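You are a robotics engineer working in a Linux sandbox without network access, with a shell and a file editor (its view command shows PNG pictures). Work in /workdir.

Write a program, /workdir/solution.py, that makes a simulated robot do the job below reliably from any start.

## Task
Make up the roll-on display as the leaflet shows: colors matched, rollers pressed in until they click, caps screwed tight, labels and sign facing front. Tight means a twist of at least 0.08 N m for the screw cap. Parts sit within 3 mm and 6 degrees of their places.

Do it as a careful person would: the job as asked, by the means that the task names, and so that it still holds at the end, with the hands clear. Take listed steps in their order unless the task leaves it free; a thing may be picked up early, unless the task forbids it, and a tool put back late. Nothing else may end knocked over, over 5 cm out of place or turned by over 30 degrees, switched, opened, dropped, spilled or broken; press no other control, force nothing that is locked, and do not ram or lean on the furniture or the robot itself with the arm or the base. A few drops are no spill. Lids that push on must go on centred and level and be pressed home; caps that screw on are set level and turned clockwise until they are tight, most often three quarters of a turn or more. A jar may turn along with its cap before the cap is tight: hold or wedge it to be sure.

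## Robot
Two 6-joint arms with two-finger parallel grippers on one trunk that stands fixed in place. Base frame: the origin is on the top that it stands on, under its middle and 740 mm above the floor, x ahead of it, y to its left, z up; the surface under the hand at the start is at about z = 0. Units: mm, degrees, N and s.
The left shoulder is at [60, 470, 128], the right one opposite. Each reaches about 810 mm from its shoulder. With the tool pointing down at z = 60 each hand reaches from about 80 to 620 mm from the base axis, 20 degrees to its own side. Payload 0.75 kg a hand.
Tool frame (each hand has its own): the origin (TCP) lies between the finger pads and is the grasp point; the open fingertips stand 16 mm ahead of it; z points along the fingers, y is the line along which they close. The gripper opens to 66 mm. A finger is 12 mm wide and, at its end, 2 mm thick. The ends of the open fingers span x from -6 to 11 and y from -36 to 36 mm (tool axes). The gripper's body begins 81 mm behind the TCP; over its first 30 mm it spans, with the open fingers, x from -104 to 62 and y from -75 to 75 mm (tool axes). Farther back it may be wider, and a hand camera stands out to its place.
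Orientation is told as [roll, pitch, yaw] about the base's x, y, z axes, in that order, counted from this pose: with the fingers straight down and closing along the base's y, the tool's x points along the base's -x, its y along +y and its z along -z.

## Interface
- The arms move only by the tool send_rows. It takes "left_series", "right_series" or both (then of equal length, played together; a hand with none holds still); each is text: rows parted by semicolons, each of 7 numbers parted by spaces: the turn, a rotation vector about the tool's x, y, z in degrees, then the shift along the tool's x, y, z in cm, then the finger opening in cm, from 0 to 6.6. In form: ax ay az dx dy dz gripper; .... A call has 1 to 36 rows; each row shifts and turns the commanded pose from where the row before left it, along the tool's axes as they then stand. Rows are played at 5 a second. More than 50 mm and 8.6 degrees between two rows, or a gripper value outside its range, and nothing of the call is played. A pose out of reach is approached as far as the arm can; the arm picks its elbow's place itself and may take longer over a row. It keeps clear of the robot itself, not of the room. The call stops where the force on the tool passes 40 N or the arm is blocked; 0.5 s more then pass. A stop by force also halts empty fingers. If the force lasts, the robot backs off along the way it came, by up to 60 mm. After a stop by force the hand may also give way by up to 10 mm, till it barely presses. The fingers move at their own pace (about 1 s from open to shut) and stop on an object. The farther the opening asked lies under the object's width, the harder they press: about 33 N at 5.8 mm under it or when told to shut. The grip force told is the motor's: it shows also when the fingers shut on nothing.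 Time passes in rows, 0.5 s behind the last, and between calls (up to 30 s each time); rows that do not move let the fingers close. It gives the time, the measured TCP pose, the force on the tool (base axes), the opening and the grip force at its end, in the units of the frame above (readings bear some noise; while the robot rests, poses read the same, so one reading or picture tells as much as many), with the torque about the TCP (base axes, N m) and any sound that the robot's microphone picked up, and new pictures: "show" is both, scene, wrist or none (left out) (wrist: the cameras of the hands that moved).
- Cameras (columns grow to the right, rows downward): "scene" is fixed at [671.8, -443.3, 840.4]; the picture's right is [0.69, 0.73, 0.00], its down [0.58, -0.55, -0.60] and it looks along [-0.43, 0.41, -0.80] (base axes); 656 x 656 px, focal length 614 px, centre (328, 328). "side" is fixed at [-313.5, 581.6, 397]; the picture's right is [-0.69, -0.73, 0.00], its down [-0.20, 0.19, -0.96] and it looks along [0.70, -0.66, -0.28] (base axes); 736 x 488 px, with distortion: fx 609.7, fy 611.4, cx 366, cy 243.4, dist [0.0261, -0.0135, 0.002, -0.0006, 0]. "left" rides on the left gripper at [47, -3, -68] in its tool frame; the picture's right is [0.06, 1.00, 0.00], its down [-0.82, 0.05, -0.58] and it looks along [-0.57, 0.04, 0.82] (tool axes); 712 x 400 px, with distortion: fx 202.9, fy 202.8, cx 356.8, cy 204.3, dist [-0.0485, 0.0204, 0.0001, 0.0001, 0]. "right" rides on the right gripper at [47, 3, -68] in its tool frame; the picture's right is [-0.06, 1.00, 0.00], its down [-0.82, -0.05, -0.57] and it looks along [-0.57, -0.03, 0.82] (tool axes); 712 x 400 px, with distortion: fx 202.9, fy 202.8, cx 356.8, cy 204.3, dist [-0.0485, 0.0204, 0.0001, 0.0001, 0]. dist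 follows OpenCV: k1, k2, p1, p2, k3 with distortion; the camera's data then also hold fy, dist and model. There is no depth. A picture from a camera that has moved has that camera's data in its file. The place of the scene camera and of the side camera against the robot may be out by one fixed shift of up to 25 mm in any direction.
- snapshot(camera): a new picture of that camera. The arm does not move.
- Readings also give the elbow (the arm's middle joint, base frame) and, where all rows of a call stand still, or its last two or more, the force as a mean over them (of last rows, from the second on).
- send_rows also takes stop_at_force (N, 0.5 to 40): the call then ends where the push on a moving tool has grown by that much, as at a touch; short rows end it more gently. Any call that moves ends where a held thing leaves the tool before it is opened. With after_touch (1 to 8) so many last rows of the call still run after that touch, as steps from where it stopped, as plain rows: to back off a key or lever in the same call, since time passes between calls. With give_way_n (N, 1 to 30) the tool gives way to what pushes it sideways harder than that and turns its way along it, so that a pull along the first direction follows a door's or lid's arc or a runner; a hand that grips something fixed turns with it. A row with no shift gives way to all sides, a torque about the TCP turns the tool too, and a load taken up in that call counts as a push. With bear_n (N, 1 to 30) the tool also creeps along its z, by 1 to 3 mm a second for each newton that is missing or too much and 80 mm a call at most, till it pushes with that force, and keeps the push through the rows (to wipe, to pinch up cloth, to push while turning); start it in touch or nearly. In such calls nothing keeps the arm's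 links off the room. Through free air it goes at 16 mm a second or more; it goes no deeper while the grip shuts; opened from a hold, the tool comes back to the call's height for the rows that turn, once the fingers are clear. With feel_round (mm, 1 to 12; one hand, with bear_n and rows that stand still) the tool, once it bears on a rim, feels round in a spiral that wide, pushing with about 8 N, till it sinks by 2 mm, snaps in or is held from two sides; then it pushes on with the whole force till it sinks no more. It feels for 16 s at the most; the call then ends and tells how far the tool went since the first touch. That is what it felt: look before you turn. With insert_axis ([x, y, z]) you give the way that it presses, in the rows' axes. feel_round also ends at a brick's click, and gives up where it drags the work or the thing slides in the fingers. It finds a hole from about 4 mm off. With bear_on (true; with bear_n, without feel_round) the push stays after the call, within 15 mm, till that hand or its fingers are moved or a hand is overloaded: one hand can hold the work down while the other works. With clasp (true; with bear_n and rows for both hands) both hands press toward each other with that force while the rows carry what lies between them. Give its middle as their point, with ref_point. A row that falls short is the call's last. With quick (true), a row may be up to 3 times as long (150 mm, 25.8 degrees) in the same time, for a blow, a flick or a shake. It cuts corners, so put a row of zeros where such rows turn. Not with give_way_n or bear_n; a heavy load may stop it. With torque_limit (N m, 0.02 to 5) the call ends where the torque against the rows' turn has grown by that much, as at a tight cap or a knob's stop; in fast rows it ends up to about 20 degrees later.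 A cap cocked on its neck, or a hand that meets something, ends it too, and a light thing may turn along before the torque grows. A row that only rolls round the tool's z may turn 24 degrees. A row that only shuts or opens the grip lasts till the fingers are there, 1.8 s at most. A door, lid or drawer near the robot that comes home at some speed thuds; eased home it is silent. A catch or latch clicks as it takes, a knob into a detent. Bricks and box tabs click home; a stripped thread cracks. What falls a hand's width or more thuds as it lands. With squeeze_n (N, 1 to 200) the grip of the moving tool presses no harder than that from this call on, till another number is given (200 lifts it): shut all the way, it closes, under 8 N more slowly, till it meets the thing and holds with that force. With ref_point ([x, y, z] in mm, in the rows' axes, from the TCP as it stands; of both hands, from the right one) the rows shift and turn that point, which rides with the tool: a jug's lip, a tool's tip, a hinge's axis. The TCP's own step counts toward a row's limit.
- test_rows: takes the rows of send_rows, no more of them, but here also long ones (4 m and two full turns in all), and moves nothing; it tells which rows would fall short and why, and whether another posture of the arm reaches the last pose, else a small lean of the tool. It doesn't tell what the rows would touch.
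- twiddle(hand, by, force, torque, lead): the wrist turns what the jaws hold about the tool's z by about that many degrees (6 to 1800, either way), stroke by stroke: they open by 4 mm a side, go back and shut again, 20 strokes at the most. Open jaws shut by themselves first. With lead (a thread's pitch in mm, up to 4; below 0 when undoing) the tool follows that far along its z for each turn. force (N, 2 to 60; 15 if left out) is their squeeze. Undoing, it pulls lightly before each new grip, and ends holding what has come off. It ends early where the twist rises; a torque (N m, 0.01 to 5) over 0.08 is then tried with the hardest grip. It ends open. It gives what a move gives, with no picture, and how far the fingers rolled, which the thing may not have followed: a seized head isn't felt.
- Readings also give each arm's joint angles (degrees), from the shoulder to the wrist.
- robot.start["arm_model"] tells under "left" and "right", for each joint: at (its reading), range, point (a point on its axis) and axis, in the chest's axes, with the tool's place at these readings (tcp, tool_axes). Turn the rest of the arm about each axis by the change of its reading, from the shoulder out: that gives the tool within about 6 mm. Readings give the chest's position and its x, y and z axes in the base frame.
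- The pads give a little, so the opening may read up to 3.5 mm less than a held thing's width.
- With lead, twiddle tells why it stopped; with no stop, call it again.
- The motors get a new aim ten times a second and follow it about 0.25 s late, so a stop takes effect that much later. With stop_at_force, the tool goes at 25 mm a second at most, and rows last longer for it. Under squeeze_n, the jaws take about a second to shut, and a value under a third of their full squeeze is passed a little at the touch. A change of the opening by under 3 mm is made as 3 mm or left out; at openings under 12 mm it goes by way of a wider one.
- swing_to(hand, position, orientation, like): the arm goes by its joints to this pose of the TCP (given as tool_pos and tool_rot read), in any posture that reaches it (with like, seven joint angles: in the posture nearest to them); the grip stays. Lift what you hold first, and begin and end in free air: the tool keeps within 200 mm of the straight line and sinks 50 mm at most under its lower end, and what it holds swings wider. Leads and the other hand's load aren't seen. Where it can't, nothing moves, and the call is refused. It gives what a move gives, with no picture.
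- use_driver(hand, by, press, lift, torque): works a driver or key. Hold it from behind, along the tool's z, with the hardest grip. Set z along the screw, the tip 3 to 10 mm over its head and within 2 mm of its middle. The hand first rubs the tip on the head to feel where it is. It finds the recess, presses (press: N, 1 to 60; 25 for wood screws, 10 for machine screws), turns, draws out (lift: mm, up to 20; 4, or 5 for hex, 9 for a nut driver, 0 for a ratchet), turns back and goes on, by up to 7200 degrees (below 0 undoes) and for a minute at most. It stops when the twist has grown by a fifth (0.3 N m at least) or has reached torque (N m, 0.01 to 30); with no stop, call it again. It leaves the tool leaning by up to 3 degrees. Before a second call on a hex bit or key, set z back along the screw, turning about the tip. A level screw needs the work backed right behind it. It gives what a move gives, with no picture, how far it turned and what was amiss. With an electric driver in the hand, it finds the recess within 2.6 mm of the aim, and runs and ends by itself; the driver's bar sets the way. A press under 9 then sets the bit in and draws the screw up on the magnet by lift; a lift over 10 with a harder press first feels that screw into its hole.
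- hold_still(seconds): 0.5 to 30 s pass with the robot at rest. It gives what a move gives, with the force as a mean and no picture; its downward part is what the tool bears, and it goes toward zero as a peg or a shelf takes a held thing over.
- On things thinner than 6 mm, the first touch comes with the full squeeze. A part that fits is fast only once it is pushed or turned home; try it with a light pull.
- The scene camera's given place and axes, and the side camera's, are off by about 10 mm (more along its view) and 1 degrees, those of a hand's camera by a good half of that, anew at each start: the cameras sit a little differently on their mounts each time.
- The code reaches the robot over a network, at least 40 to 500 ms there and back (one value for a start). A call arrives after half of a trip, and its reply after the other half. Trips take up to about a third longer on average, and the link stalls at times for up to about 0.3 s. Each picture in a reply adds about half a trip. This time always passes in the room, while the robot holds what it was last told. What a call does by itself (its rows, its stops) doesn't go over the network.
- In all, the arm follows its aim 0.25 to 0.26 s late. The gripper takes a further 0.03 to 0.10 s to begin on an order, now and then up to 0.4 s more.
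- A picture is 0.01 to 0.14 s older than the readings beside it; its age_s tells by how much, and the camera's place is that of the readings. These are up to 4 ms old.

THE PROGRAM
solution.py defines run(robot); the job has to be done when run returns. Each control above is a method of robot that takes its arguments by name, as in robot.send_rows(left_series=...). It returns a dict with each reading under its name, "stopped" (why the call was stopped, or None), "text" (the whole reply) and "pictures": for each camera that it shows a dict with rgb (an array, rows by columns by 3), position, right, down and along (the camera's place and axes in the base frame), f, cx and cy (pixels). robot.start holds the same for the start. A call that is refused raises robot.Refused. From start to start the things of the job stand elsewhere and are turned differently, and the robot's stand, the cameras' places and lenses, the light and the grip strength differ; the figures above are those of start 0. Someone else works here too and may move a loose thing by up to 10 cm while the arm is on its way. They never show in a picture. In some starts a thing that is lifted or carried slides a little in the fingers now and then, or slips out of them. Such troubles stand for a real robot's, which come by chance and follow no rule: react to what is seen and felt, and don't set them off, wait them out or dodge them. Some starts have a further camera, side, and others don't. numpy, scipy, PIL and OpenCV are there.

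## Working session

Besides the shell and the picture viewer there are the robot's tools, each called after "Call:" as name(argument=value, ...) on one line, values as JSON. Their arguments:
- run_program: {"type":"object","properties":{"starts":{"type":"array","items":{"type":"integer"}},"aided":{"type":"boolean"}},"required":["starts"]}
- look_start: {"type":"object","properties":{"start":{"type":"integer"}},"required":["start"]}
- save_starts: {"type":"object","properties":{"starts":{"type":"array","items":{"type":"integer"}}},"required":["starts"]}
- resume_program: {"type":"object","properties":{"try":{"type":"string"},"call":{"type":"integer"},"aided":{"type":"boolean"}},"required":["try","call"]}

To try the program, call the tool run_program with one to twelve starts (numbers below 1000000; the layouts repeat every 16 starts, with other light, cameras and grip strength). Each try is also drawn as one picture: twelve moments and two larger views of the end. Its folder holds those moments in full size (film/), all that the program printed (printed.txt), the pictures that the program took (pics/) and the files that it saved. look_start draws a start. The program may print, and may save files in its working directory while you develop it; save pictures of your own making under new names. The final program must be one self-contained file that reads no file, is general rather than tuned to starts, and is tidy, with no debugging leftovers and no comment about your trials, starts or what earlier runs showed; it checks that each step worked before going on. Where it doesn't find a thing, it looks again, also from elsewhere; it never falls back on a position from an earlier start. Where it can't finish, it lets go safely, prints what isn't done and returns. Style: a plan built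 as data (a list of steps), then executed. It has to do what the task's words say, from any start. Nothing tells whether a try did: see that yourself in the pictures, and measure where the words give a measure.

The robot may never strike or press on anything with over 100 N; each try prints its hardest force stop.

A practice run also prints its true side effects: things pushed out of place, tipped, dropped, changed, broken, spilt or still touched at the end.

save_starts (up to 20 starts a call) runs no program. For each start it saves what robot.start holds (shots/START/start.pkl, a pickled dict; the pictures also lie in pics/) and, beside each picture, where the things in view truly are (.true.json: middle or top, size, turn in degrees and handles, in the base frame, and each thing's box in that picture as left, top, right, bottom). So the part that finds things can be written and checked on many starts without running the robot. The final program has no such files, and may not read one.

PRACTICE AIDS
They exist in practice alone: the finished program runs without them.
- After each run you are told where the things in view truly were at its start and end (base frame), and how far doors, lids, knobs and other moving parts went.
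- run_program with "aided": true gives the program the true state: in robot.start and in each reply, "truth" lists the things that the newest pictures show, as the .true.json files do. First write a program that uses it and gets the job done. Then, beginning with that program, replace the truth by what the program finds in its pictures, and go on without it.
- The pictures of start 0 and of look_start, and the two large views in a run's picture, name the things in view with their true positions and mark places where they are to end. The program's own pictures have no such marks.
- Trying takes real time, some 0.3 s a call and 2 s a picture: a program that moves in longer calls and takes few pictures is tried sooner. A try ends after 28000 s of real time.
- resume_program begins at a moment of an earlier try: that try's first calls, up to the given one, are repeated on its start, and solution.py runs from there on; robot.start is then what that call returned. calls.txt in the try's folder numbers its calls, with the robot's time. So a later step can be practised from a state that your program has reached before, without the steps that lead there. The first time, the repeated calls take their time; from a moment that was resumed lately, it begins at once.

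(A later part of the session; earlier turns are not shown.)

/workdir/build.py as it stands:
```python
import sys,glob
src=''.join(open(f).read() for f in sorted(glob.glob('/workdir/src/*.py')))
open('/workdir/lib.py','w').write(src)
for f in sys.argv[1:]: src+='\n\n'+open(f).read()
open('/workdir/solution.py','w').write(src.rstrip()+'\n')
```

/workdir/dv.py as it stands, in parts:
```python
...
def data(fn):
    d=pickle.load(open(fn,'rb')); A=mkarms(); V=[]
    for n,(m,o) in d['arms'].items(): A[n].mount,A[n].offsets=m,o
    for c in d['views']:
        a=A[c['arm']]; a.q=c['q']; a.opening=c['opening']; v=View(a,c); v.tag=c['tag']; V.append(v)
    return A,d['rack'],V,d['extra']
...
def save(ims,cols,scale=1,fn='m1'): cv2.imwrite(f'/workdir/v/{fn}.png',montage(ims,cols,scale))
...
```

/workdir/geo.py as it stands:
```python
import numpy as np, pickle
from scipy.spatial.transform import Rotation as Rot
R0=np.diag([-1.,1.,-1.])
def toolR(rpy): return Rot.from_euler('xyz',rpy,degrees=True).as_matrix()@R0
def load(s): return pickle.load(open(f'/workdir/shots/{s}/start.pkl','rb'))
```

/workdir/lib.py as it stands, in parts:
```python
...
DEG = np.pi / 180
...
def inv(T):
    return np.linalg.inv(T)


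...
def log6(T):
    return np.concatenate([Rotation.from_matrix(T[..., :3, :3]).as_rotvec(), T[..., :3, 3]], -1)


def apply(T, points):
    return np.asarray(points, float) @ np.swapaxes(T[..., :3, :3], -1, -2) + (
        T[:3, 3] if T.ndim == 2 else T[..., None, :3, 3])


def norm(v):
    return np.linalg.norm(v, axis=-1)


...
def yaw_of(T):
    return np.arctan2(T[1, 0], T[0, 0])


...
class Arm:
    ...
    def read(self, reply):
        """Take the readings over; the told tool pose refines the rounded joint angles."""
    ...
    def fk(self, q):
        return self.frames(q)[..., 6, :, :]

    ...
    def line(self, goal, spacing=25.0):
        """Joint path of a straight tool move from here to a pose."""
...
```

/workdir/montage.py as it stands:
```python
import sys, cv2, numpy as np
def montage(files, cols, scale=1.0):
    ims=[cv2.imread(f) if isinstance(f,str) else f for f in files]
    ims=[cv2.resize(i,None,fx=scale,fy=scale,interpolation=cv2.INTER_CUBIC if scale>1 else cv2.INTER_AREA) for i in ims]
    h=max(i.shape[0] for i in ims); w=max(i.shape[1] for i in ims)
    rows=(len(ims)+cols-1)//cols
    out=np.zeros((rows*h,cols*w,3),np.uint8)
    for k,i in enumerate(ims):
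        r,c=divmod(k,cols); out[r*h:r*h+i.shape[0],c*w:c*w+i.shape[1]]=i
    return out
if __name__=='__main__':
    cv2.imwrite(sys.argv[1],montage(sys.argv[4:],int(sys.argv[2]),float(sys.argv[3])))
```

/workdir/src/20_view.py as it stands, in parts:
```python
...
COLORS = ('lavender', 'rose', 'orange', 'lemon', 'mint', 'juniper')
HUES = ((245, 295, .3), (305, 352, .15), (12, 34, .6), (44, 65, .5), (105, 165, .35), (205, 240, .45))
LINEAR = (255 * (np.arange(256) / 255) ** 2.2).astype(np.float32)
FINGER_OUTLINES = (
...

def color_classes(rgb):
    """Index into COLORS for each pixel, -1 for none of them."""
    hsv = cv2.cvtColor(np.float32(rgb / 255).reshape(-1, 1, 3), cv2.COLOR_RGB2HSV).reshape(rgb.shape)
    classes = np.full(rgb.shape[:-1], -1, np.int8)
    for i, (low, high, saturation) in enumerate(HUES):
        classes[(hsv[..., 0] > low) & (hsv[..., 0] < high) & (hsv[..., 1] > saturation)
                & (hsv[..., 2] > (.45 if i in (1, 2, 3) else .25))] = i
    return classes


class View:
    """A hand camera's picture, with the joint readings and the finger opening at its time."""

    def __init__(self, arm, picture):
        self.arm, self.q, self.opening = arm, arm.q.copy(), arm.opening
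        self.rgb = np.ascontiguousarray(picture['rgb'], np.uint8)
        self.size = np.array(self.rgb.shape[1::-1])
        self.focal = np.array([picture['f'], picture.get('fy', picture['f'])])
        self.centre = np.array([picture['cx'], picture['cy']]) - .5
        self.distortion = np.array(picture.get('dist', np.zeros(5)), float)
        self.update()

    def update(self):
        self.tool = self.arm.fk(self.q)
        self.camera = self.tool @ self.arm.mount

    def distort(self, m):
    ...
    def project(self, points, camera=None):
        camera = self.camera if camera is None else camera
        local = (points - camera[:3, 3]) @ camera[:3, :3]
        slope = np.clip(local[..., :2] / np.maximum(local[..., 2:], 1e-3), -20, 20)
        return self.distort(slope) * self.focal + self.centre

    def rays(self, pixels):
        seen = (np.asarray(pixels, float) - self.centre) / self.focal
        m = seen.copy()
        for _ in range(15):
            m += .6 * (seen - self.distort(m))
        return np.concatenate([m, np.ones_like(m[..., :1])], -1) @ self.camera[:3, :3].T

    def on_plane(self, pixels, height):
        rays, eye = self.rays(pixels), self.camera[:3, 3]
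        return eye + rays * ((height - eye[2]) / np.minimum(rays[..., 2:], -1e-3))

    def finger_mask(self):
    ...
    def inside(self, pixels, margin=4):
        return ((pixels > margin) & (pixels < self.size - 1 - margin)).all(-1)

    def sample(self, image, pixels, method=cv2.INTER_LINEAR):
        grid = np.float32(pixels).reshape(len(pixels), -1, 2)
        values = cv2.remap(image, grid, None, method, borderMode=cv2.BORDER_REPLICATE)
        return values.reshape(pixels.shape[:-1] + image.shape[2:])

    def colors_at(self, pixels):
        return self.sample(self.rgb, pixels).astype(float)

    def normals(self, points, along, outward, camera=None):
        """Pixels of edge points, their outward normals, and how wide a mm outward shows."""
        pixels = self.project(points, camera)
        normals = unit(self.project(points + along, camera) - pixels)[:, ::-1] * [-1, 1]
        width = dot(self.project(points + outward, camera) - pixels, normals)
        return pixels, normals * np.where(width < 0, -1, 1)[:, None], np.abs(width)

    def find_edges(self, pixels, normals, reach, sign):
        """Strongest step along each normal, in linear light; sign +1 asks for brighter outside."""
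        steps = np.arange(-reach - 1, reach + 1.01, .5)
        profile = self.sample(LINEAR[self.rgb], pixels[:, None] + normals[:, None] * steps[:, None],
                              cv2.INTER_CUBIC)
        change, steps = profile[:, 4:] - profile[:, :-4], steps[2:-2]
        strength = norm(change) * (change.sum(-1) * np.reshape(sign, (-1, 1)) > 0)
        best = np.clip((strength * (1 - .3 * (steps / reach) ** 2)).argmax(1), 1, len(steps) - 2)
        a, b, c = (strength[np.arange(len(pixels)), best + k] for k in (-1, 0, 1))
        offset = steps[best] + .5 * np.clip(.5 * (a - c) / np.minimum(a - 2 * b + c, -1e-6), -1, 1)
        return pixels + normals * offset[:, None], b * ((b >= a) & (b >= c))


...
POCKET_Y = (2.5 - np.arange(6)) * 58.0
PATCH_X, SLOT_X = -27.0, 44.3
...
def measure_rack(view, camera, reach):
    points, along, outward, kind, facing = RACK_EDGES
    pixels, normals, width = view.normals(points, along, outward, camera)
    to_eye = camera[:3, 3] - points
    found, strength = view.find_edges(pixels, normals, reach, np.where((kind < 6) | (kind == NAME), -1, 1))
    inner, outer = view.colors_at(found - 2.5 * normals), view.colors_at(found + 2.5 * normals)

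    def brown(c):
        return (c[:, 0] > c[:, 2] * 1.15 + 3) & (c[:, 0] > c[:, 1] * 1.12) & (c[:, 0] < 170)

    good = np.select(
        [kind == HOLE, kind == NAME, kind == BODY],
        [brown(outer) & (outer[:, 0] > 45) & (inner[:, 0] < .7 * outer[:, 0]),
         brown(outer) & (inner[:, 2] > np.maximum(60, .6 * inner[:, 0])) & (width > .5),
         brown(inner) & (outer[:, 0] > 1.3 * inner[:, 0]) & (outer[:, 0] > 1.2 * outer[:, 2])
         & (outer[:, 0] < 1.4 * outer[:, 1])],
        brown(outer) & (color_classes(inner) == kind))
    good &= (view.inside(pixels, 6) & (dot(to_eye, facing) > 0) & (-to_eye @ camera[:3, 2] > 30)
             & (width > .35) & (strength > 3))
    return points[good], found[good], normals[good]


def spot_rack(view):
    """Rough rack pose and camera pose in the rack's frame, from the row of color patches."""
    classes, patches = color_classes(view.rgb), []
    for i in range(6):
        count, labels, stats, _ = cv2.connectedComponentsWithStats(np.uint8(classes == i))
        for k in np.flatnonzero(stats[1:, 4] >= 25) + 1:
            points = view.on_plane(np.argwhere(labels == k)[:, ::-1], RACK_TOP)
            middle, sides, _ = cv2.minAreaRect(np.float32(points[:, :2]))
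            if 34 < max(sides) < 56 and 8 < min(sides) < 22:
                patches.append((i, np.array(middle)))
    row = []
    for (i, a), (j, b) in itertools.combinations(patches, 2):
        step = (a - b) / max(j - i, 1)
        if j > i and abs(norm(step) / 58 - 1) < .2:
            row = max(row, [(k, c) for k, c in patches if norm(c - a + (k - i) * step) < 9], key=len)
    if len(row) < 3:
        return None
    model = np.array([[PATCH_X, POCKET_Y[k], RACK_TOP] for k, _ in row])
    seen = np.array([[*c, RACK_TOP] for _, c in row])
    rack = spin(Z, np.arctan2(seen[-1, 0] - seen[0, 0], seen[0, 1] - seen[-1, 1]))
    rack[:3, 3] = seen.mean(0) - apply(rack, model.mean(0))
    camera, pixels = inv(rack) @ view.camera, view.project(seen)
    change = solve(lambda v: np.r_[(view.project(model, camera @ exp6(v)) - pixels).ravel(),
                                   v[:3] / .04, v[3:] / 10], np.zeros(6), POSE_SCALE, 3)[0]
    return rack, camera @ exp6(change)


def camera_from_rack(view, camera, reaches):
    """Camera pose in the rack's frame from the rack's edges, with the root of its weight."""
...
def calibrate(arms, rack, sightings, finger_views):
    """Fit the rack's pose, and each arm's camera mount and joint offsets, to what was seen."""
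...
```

```bash
cd /workdir; python3 - <<'E'
from dv import *
ims=[cv2.imread(sorted(glob.glob('runs/012_start7/pics/*left.png'))[4])]
for s,i in ((13,3),(13,14),(3,3),(1,3),(1,17),(4,3),(5,3),(12,3),(14,3),(14,16),(3,16)):
    A,rack,V,_=data(f'runs/012_start{s}/data.pkl'); ims.append(V[min(i,len(V)-1)].rgb[...,::-1])
save([i[:300] for i in ims],3,.66)
E
```

```text
(no output)
```

View /workdir/v/m1.png

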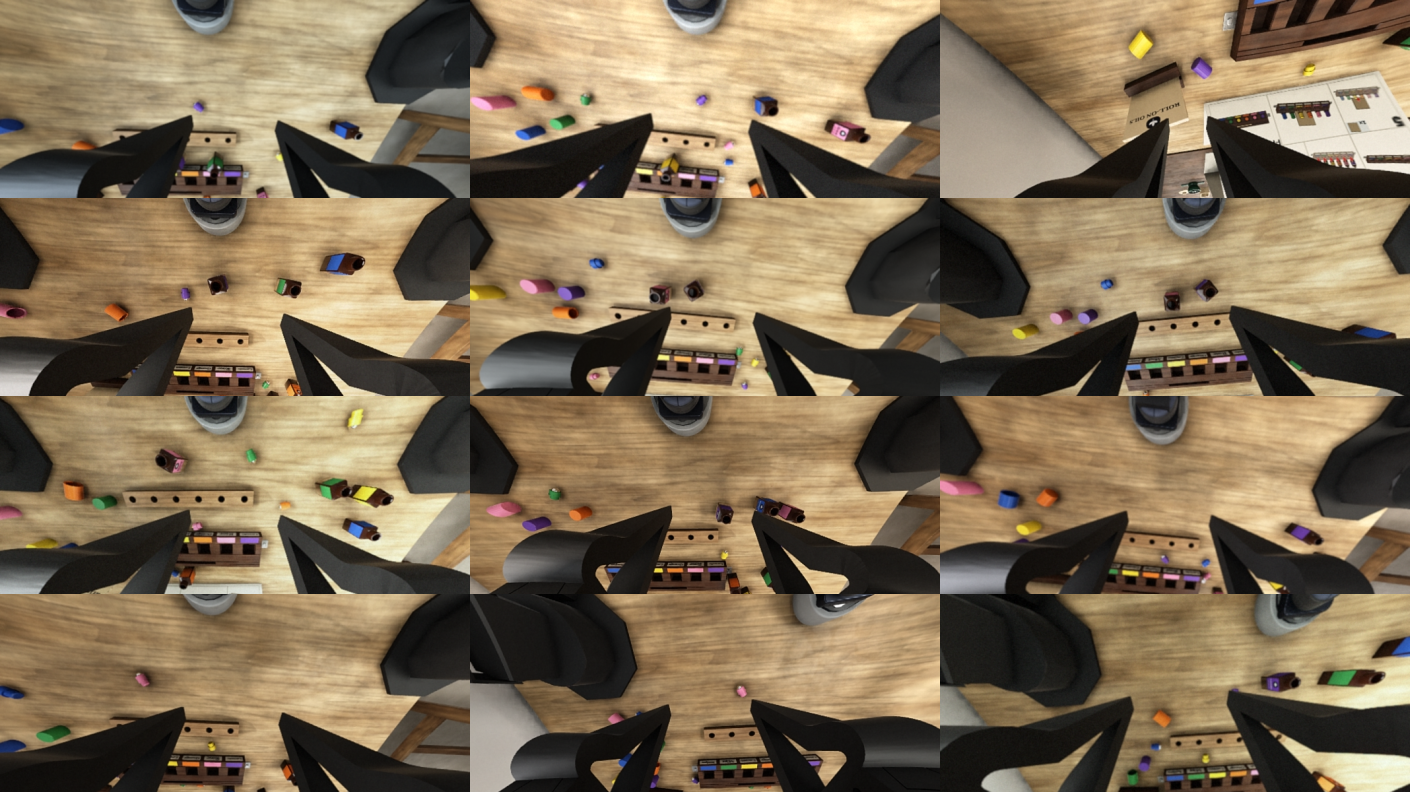

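```bash
cd /workdir; cat >> dv.py <<'E'
DATA=['011_start9']+[f'012_start{s}' for s in (1,3,4,5,12,13,14)]
def truth(s):
    T={}
    for f in glob.glob(f'/workdir/shots/{s%16}/pics/*.true.json')+glob.glob(f'/workdir/shots/{s%16+16}/pics/*.true.json'):
        for t in json.load(open(f))['things']: T[(t['name'],round(t['centre'][0]/8),round(t['centre'][1]/8))]=t
    out=[]
    for t in T.values():
        if not any(o['name']==t['name'] and norm(np.subtract(o['centre'],t['centre']))<10 for o in out): out.append(t)
    return out
E
cat > c1.py <<'E'
from dv import *
ims=[np.full((700,700,3),255,np.uint8) for _ in range(2)]
COL=[(200,0,130),(180,100,255),(0,120,255),(0,200,200),(0,170,0),(255,80,0),(90,130,160),(20,30,70)]
rng=np.random.default_rng(0); S=[]
for run in DATA:
    A,rack,V,_=data(f'runs/{run}/data.pkl'); s=int(run.split('start')[1]); woods=[]
    for v in V:
        fm=v.finger_mask()
        P=np.c_[rng.uniform(60,500,3000),rng.uniform(-500,450,3000),np.zeros(3000)]; u=v.project(P); ok=v.inside(u)&(v.sample(fm,u)==0)&((P-v.camera[:3,3])@v.camera[:3,2]>30)
        c=v.colors_at(u[ok]); c0=c[(c[:,0]>c[:,1])&(c[:,1]>c[:,2]*1.08)&(c[:,1]>c[:,0]*.65)&(c[:,0]>80)]
        if len(c0)<30: continue
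        wood=np.median(c0,0); woods.append(wood)
        S+= [(6,x,wood) for x in c0[:60]]
        for i in range(6):
            P=apply(rack,np.array([[PATCH_X,POCKET_Y[i]+d,30] for d in (-10,10)]+[[22,POCKET_Y[i],30]])); u=v.project(P); ok=v.inside(u)&(v.sample(fm,u)==0)&(norm(P-v.camera[:3,3])<330)
            for x,k,o in zip(v.colors_at(u),(i,i,7),ok):
                if o: S.append((k,x,wood))
        for t in truth(s):
            if t['name'] in('screw cap','roller plug'):
                P=np.array([t['centre']]); u=v.project(P)
                if v.inside(u)[0] and v.sample(fm,u)[0]==0 and norm(P-v.camera[:3,3])<400: S.append((8,v.colors_at(u)[0],wood))
    w=np.array(woods); print(run,np.median(w[:8],0),np.median(w[-6:],0),np.log(w[:,0]/w[:,1]).std().round(3),np.log(w[:,2]/w[:,1]).std().round(3))
for k,c,w in S:
    for im,f in zip(ims,(np.log((c+5)/(w+5)),np.log(c+5)-np.log(w+5)*.0-np.log([1.22,1,.66]))):
        a,b=f[0]-f[1],f[2]-f[1]; cv2.circle(im,(int(400+a*260),int(400-b*220)),2,COL[k] if k<8 else tuple(map(int,c[::-1])),-1 if k<8 else 1)
for im in ims:
    for g in np.arange(-1.5,2,.5): cv2.line(im,(int(400+g*260),0),(int(400+g*260),700),(200,200,200)); cv2.line(im,(0,int(400-g*220)),(700,int(400-g*220)),(200,200,200))
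save(ims,2)
E
python3 c1.py
```

```text
011_start9 [198.5  169.   119.25] [198.5 159.  108.5] 0.04 0.039
012_start1 [199.   173.   129.25] [201.  175.  126.5] 0.016 0.019
012_start3 [211.   173.25 122.  ] [143. 121.  83.] 0.034 0.034
012_start4 [194.   171.5  129.25] [187.  147.   97.5] 0.06 0.053
012_start5 [175.  141.5  98. ] [149.  116.   78.5] 0.022 0.019
012_start12 [189.25 155.   112.  ] [159.  124.5  86.5] 0.03 0.027
012_start13 [224.  194.5 149. ] [193.  161.  116.5] 0.026 0.04
012_start14 [175.   144.75 103.5 ] [162.  131.5  92.5] 0.015 0.013
```

View /workdir/v/m1.png

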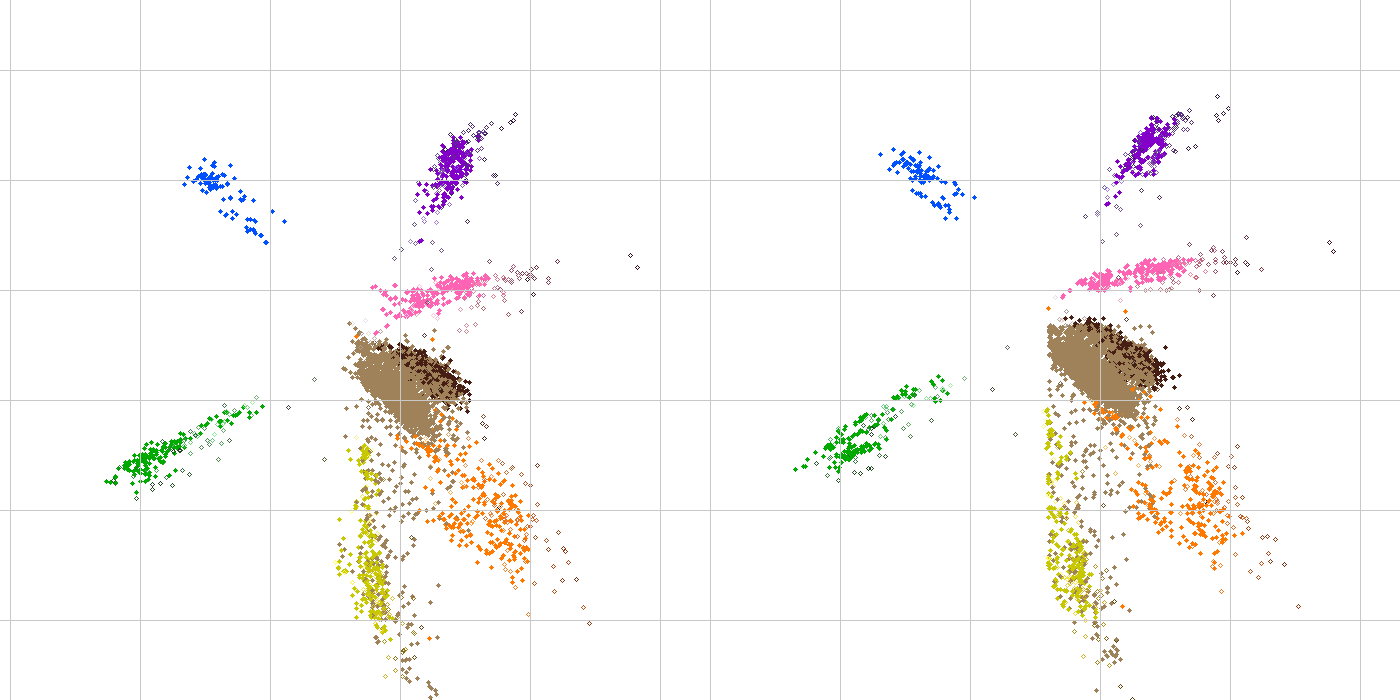

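```bash
cd /workdir; cat >> c1.py <<'E'
ims=[np.full((560,470,3),255,np.uint8) for _ in range(3)]
for k,c,w in S:
    hs=cv2.cvtColor(np.float32(c/255).reshape(1,1,3),cv2.COLOR_RGB2HSV)[0,0]
    if k not in(2,3,6,7,8) or hs[0]>75: continue
    col=COL[k] if k<8 else tuple(map(int,c[::-1]))
    for im,(x,y) in zip(ims,((c[0]*1.8,(c[0]-c[2])*2.2),(c[0]*1.8,(c[0]-c[1])*3.6+50),((c[0]-c[1])*3+50,(c[1]-c[2])*2.7))): cv2.circle(im,(int(x),int(550-y)),2,col,-1 if k<8 else 1)
for g in range(0,260,50):
    for im,(x,y) in zip(ims,((g*1.8,g*2.2),(g*1.8,g*3.6+50),(g*3+50,g*2.7))): cv2.line(im,(int(x),0),(int(x),560),(200,200,200)); cv2.line(im,(0,int(550-y)),(470,int(550-y)),(200,200,200))
save(ims,3)
E
python3 c1.py >/dev/null
```

```text
(no output)
```

View /workdir/v/m1.png

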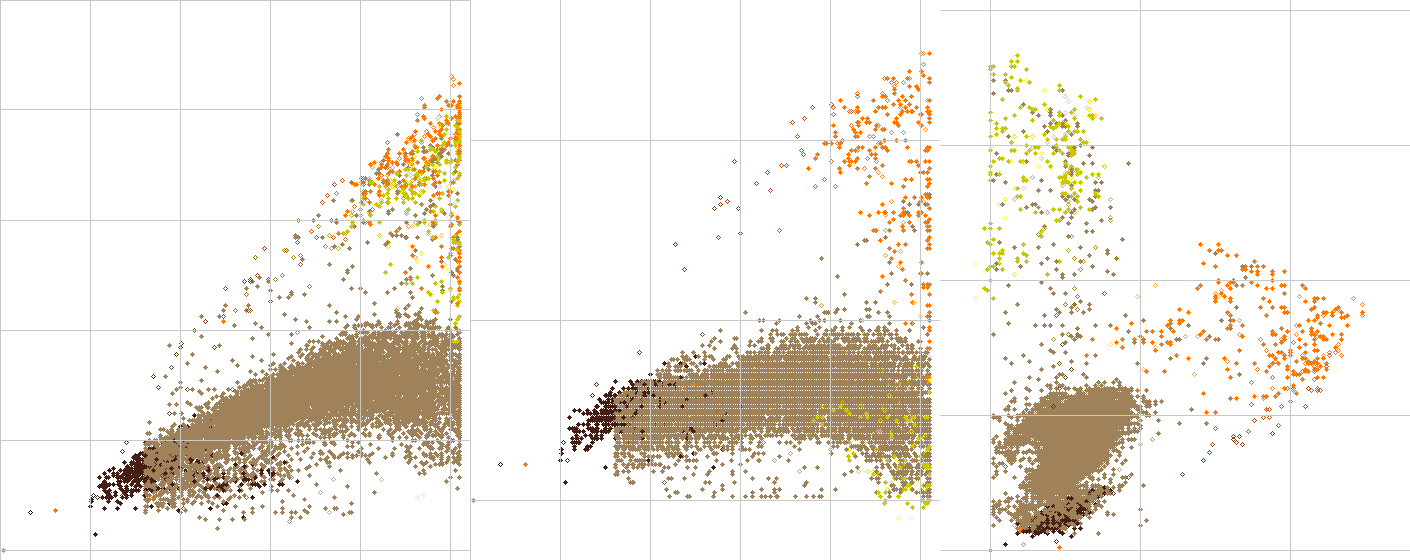

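```bash
cd /workdir; python3 - <<'E'
s=open('src/20_view.py').read()
a=s.index("HUES = "); b=s.index("LINEAR =")
s=s[:a]+"OTHER, HIDDEN = -1, -2\n"+s[b:]
a=s.index("def color_classes"); b=s.index("class View")
s=s[:a]+'''def color_classes(rgb):
    """Index into COLORS for each pixel. Orange and lemon must be more vivid than the wood."""
    image = cv2.GaussianBlur(np.float32(rgb), (3, 3), .6)
    red, green, blue = cv2.split(image)
    hue, saturation, value = cv2.split(cv2.cvtColor(image, cv2.COLOR_RGB2HSV))
    chroma = saturation * value
    wood = chroma[(hue > 22) & (hue < 50) & (value > 110) & (chroma > 35) & (chroma < 115)]
    warm = chroma > np.minimum(.62 * value + 9, (np.median(wood) if wood.size > 3000 else 75) + 32)
    return np.select([(hue > 245) & (hue <= 295) & (chroma > 10 + .12 * value),
                      (hue > 295) & (hue < 357) & (chroma > 20) & (value > 70),
                      (hue > 8) & (hue <= 42) & warm & (value > 85),
                      (hue > 42) & (hue < 72) & (warm | ((green - blue > 72) & (red < green + 12))) & (value > 60),
                      (hue > 85) & (hue < 170) & (chroma > 10 + .1 * value),
                      (hue > 200) & (hue <= 245) & (chroma > 12 + .2 * value)], range(6), OTHER).astype(np.int8)


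'''+s[b:]
s=s.replace('''        self.update()

    def update(self):
        self.tool = self.arm.fk(self.q)
        self.camera = self.tool @ self.arm.mount
''','''        self.linear, self.raw_classes = LINEAR[self.rgb], color_classes(self.rgb)
        self.update()

    def update(self):
        self.tool = self.arm.fk(self.q)
        self.camera = self.tool @ self.arm.mount
        self.eye = self.camera[:3, 3]
        self.classes = np.where(self.finger_mask(), HIDDEN, self.raw_classes).astype(np.int16)
''')
s=s.replace("rays, eye = self.rays(pixels), self.camera[:3, 3]\n        return eye + rays * ((height - eye[2])","rays = self.rays(pixels)\n        return self.eye + rays * ((height - self.eye[2])")
s=s.replace('''    def normals(self''','''    def classes_at(self, pixels):
        return np.where(self.inside(pixels, 1), self.sample(self.classes, pixels, cv2.INTER_NEAREST), HIDDEN)

    def normals(self''')
s=s.replace("self.sample(LINEAR[self.rgb],","self.sample(self.linear,").replace("np.reshape(sign, (-1, 1)) > 0)","np.reshape(sign, (-1, 1)) >= 0)")
s=s.replace("(color_classes(inner) == kind))","(view.classes_at(found - 2.5 * normals) == kind))")
s=s.replace("    good &= (view.inside(pixels, 6) &","    good &= (view.inside(pixels, 6) & (view.classes_at(found) != HIDDEN) &")
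s=s.replace("classes, patches = color_classes(view.rgb), []","patches = []").replace("np.uint8(classes == i)","np.uint8(view.classes == i)")
open('src/20_view.py','w').write(s)
E
python3 build.py; cat > c2.py <<'E'
from dv import *
import time
for run in DATA:
    A,rack,V,_=data(f'runs/{run}/data.pkl'); S=[]; miss=[]
    for i,v in enumerate(V):
        f=spot_rack(v); c=camera_from_rack(v,inv(rack)@v.camera,(5,3,2))
        if c: S.append((v,*c))
        if c and not f: miss.append(i)
    rack=calibrate(list(A.values()),rack,S,V[::2])
    for v in V: v.update()
    e=np.array([log6(inv(rack@c)@v.camera) for v,c,w in S]); chi=np.array([w@x for (v,c,w),x in zip(S,e)])
    # error of the rack's middle as seen
    pe=np.array([apply(v.camera@inv(c),[0,np.clip((inv(rack)@v.camera)[1,3],-150,150),30])-apply(rack,[0,np.clip((inv(rack)@v.camera)[1,3],-150,150),30]) for v,c,w in S])
    print(run,len(S),len(V),'unspotted',miss,rack[:2,3],round(yaw_of(rack)/DEG,2),'chi',np.sqrt((chi**2).mean()).round(2),'rms',pe.std(0),'max',abs(pe).max(0))
    if run.endswith(('t1','t13')):
        for (v,c,w),x,k,p in zip(S,e,chi,pe): print('  ',v.arm.name[0],(v.q/DEG).round(),x[:3]/DEG,x[3:],norm(k).round(1),p)
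E
python3 c2.py
```

```text
011_start9 22 26 unspotted [] [400.87 -85.31] -0.71 chi 1.32 rms [0.27 0.49 0.46] max [0.78 1.1  1.35]
012_start1 22 27 unspotted [16] [351.82 -28.21] 0.21 chi 1.5 rms [0.57 0.78 0.61] max [2.23 2.45 2.02]
   l [-22. -23. 112.  -0.  92. -22.] [0.35 0.43 0.18] [ 0.28  0.74 -2.2 ] 8.1 [-2.23  2.45 -0.41]
   l [-74.  18.  64. -10. 100. -76.] [ 0.37 -0.12 -0.09] [-0.19  2.78 -0.99] 4.3 [ 0.34 -0.76  0.59]
   l [-57.   9.  77.  -0.  94. -57.] [0.2  0.06 0.02] [0.16 1.   0.59] 2.7 [ 0.12  0.52 -0.35]
   l [-53.  24.  71.   0.  85. -53.] [ 0.14 -0.    0.11] [-0.14  0.41  0.33] 2.9 [ 0.04 -0.02 -0.17]
   l [-55.  24.  69.  -0.  87.  15.] [-0.21  0.08  0.04] [-0.45 -0.8  -0.1 ] 2.3 [-0.1  -0.1  -0.22]
   l [-75.  18.  82.  30.  74. -82.] [ 0.21 -0.01  0.02] [-0.14  1.    0.8 ] 4.9 [ 0.5  -0.12 -0.01]
   l [-56.   1. 106.  -3.  43.   5.] [-0.14 -0.16 -0.14] [ 0.87 -0.8   0.14] 3.0 [ 0.28 -0.2  -0.8 ]
   l [-80.   2. 119.  64.  29. -85.] [ 0.08 -0.08 -0.23] [-0.18  0.98  0.27] 4.9 [-0.21 -0.79  0.23]
   l [-39.   5.  97. -25.  71. -12.] [-0.08 -0.03 -0.02] [ 0.69 -1.29  0.74] 4.4 [-0.39  0.06 -1.36]
   l [-59.  32.  56.  11. 109. -57.] [ 0.25 -0.13  0.05] [0.44 0.54 0.4 ] 2.9 [-0.36  0.05 -0.21]
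   l [-58.   7.  94.  12.  69. 128.] [-0.35  0.1   0.13] [-0.48 -1.14 -0.05] 4.5 [-0.32 -0.06 -0.33]
   r [ 22. -23. 111.   0.  92.  22.] [ 0.36 -0.61 -0.18] [ 0.96  2.74 -3.97] 6.5 [-1.33 -2.31  2.02]
   r [ 66. -15. 105.   9.  94.  66.] [ 0.01 -0.09  0.07] [ 0.85 -0.12 -0.2 ] 0.9 [-0.11  0.15  0.04]
   r [ 74.  18.  65.  10. 100.  75.] [0.29 0.02 0.03] [ 0.23  1.87 -1.14] 3.5 [-0.16  0.31  0.6 ]
   r [57.  9. 78. -0. 93. 57.] [-0.09 -0.03 -0.  ] [ 0.11 -0.48 -0.09] 1.0 [-0.   -0.07 -0.  ]
   r [50. 18. 80.  0. 81. 50.] [-0.04 -0.02 -0.03] [-0.05 -0.11 -0.26] 1.5 [-0.13 -0.15  0.18]
   r [ 51.  19.  78.  -0.  84. -19.] [-0.02  0.07  0.04] [-0.56  0.02 -0.  ] 1.8 [ 0.28 -0.05 -0.03]
   r [ 73.  11.  92. -31.  70.  82.] [ 0.09 -0.03 -0.  ] [-0.33  0.04  0.15] 2.4 [-0.17 -0.4  -0.3 ]
   r [ 51.  -4. 111.   6.  43. -12.] [ 0.05 -0.07  0.04] [0.19 0.12 0.19] 1.6 [-0.12  0.07 -0.01]
   r [ 77.  -4. 127. -64.  27.  84.] [0.03 0.04 0.14] [ 0.08  0.55 -0.  ] 3.1 [-0.22  0.32  0.18]
   r [ 56.  26.  66. -11. 104.  55.] [ 0.05 -0.   -0.03] [0.01 0.37 0.02] 1.0 [ 0.13 -0.01  0.13]
   r [  54.    2.  100.  -11.   67. -132.] [-0.2  -0.02 -0.03] [ 0.03 -0.57  0.09] 2.7 [-0.26  0.09 -0.29]
012_start3 19 24 unspotted [] [401.13 -77.78] -0.03 chi 1.43 rms [0.5  0.47 0.27] max [1.46 1.27 0.46]
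012_start4 21 27 unspotted [] [298.93 -80.95] -0.61 chi 2.03 rms [0.33 0.39 0.68] max [1.04 0.91 2.  ]
012_start5 21 23 unspotted [] [403.2  -76.37] 0.36 chi 1.76 rms [0.72 0.57 0.71] max [2.55 2.16 2.17]
012_start12 24 27 unspotted [3, 19] [405.16 -31.25] 0.18 chi 1.51 rms [0.33 0.47 0.81] max [0.79 1.51 3.44]
012_start13 16 21 unspotted [3] [408.6  -78.07] 0.02 chi 1.69 rms [0.58 0.4  0.63] max [1.35 0.91 1.67]
   l [-74.  18.  65. -10. 100. -75.] [-0.    0.1  -0.11] [-1.39 -0.34 -0.86] 2.5 [-0.56 -0.5   0.61]
   l [-57.   9.  77.  -0.  94. -57.] [0.1  0.19 0.03] [-0.92  0.5  -0.83] 2.4 [-0.5   0.08  0.48]
   l [-50.  29.  64.   0.  88. -50.] [-0.21  0.02  0.02] [-0.12 -0.49 -0.23] 2.3 [ 0.15 -0.04  0.14]
   l [-52.  29.  61.  -0.  90.  18.] [ 0.19 -0.03 -0.12] [ 0.36  1.18 -0.37] 2.8 [0.13 0.01 0.75]
   l [-71.  20.  78.  30.  73. -77.] [-0.16  0.01  0.15] [-0.04 -0.72  0.22] 4.6 [ 0.38  0.22 -0.28]
   l [-52.   5. 101.  -6.  45.  11.] [ 0.15  0.27 -0.04] [-0.23  0.68 -0.35] 4.5 [0.05 0.91 0.48]
   l [-74.   4. 118.  61.  25. -78.] [0.33 0.05 0.1 ] [-0.21  0.02 -0.02] 5.8 [-0.47  0.5  -0.64]
   l [-36.  10.  89. -25.  75. -10.] [ 0.19  0.47 -0.26] [-1.95  1.16 -1.79] 6.0 [-0.67  0.78  1.67]
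   l [-56.  38.  45.  12. 113. -52.] [0.18 0.06 0.13] [-0.18  1.05 -0.5 ] 2.9 [-0.15 -0.08  0.61]
   l [-54.  11.  89.  11.  70. 133.] [-0.28 -0.14 -0.03] [ 0.28 -0.45 -0.86] 3.4 [-0.36  0.32  0.44]
   r [ 22. -23. 112.   0.  91.  22.] [-0.3  -0.3   0.05] [ 1.08 -1.83 -3.09] 6.9 [-1.35 -0.53  1.6 ]
   r [ 66. -14. 104.   9.  94.  66.] [-0.19 -0.27  0.18] [ 2.38 -1.61  0.85] 3.1 [-0.05  0.13 -0.47]
   r [ 74.  18.  65.  10. 100.  75.] [-0.13 -0.33  0.06] [ 3.   -0.19  0.94] 4.9 [ 1.    0.6  -0.37]
   r [57.  9. 77. -0. 94. 57.] [-0.12 -0.22 -0.01] [ 1.23 -0.61 -0.39] 2.2 [-0.14 -0.01  0.36]
   r [48. 21. 61. -9. 90. 47.] [-0.46 -0.01 -0.1 ] [ 0.13 -0.6  -0.81] 5.3 [ 1.04 -0.34  0.58]
   r [  40.   -1.  104.   -8.   65. -147.] [-0.08 -0.05  0.01] [-0.02 -0.08  0.03] 1.4 [-0.25  0.19 -0.04]
012_start14 19 24 unspotted [] [399.34 -77.58] 0.34 chi 1.59 rms [0.31 0.54 0.47] max [0.98 1.15 0.84]
```

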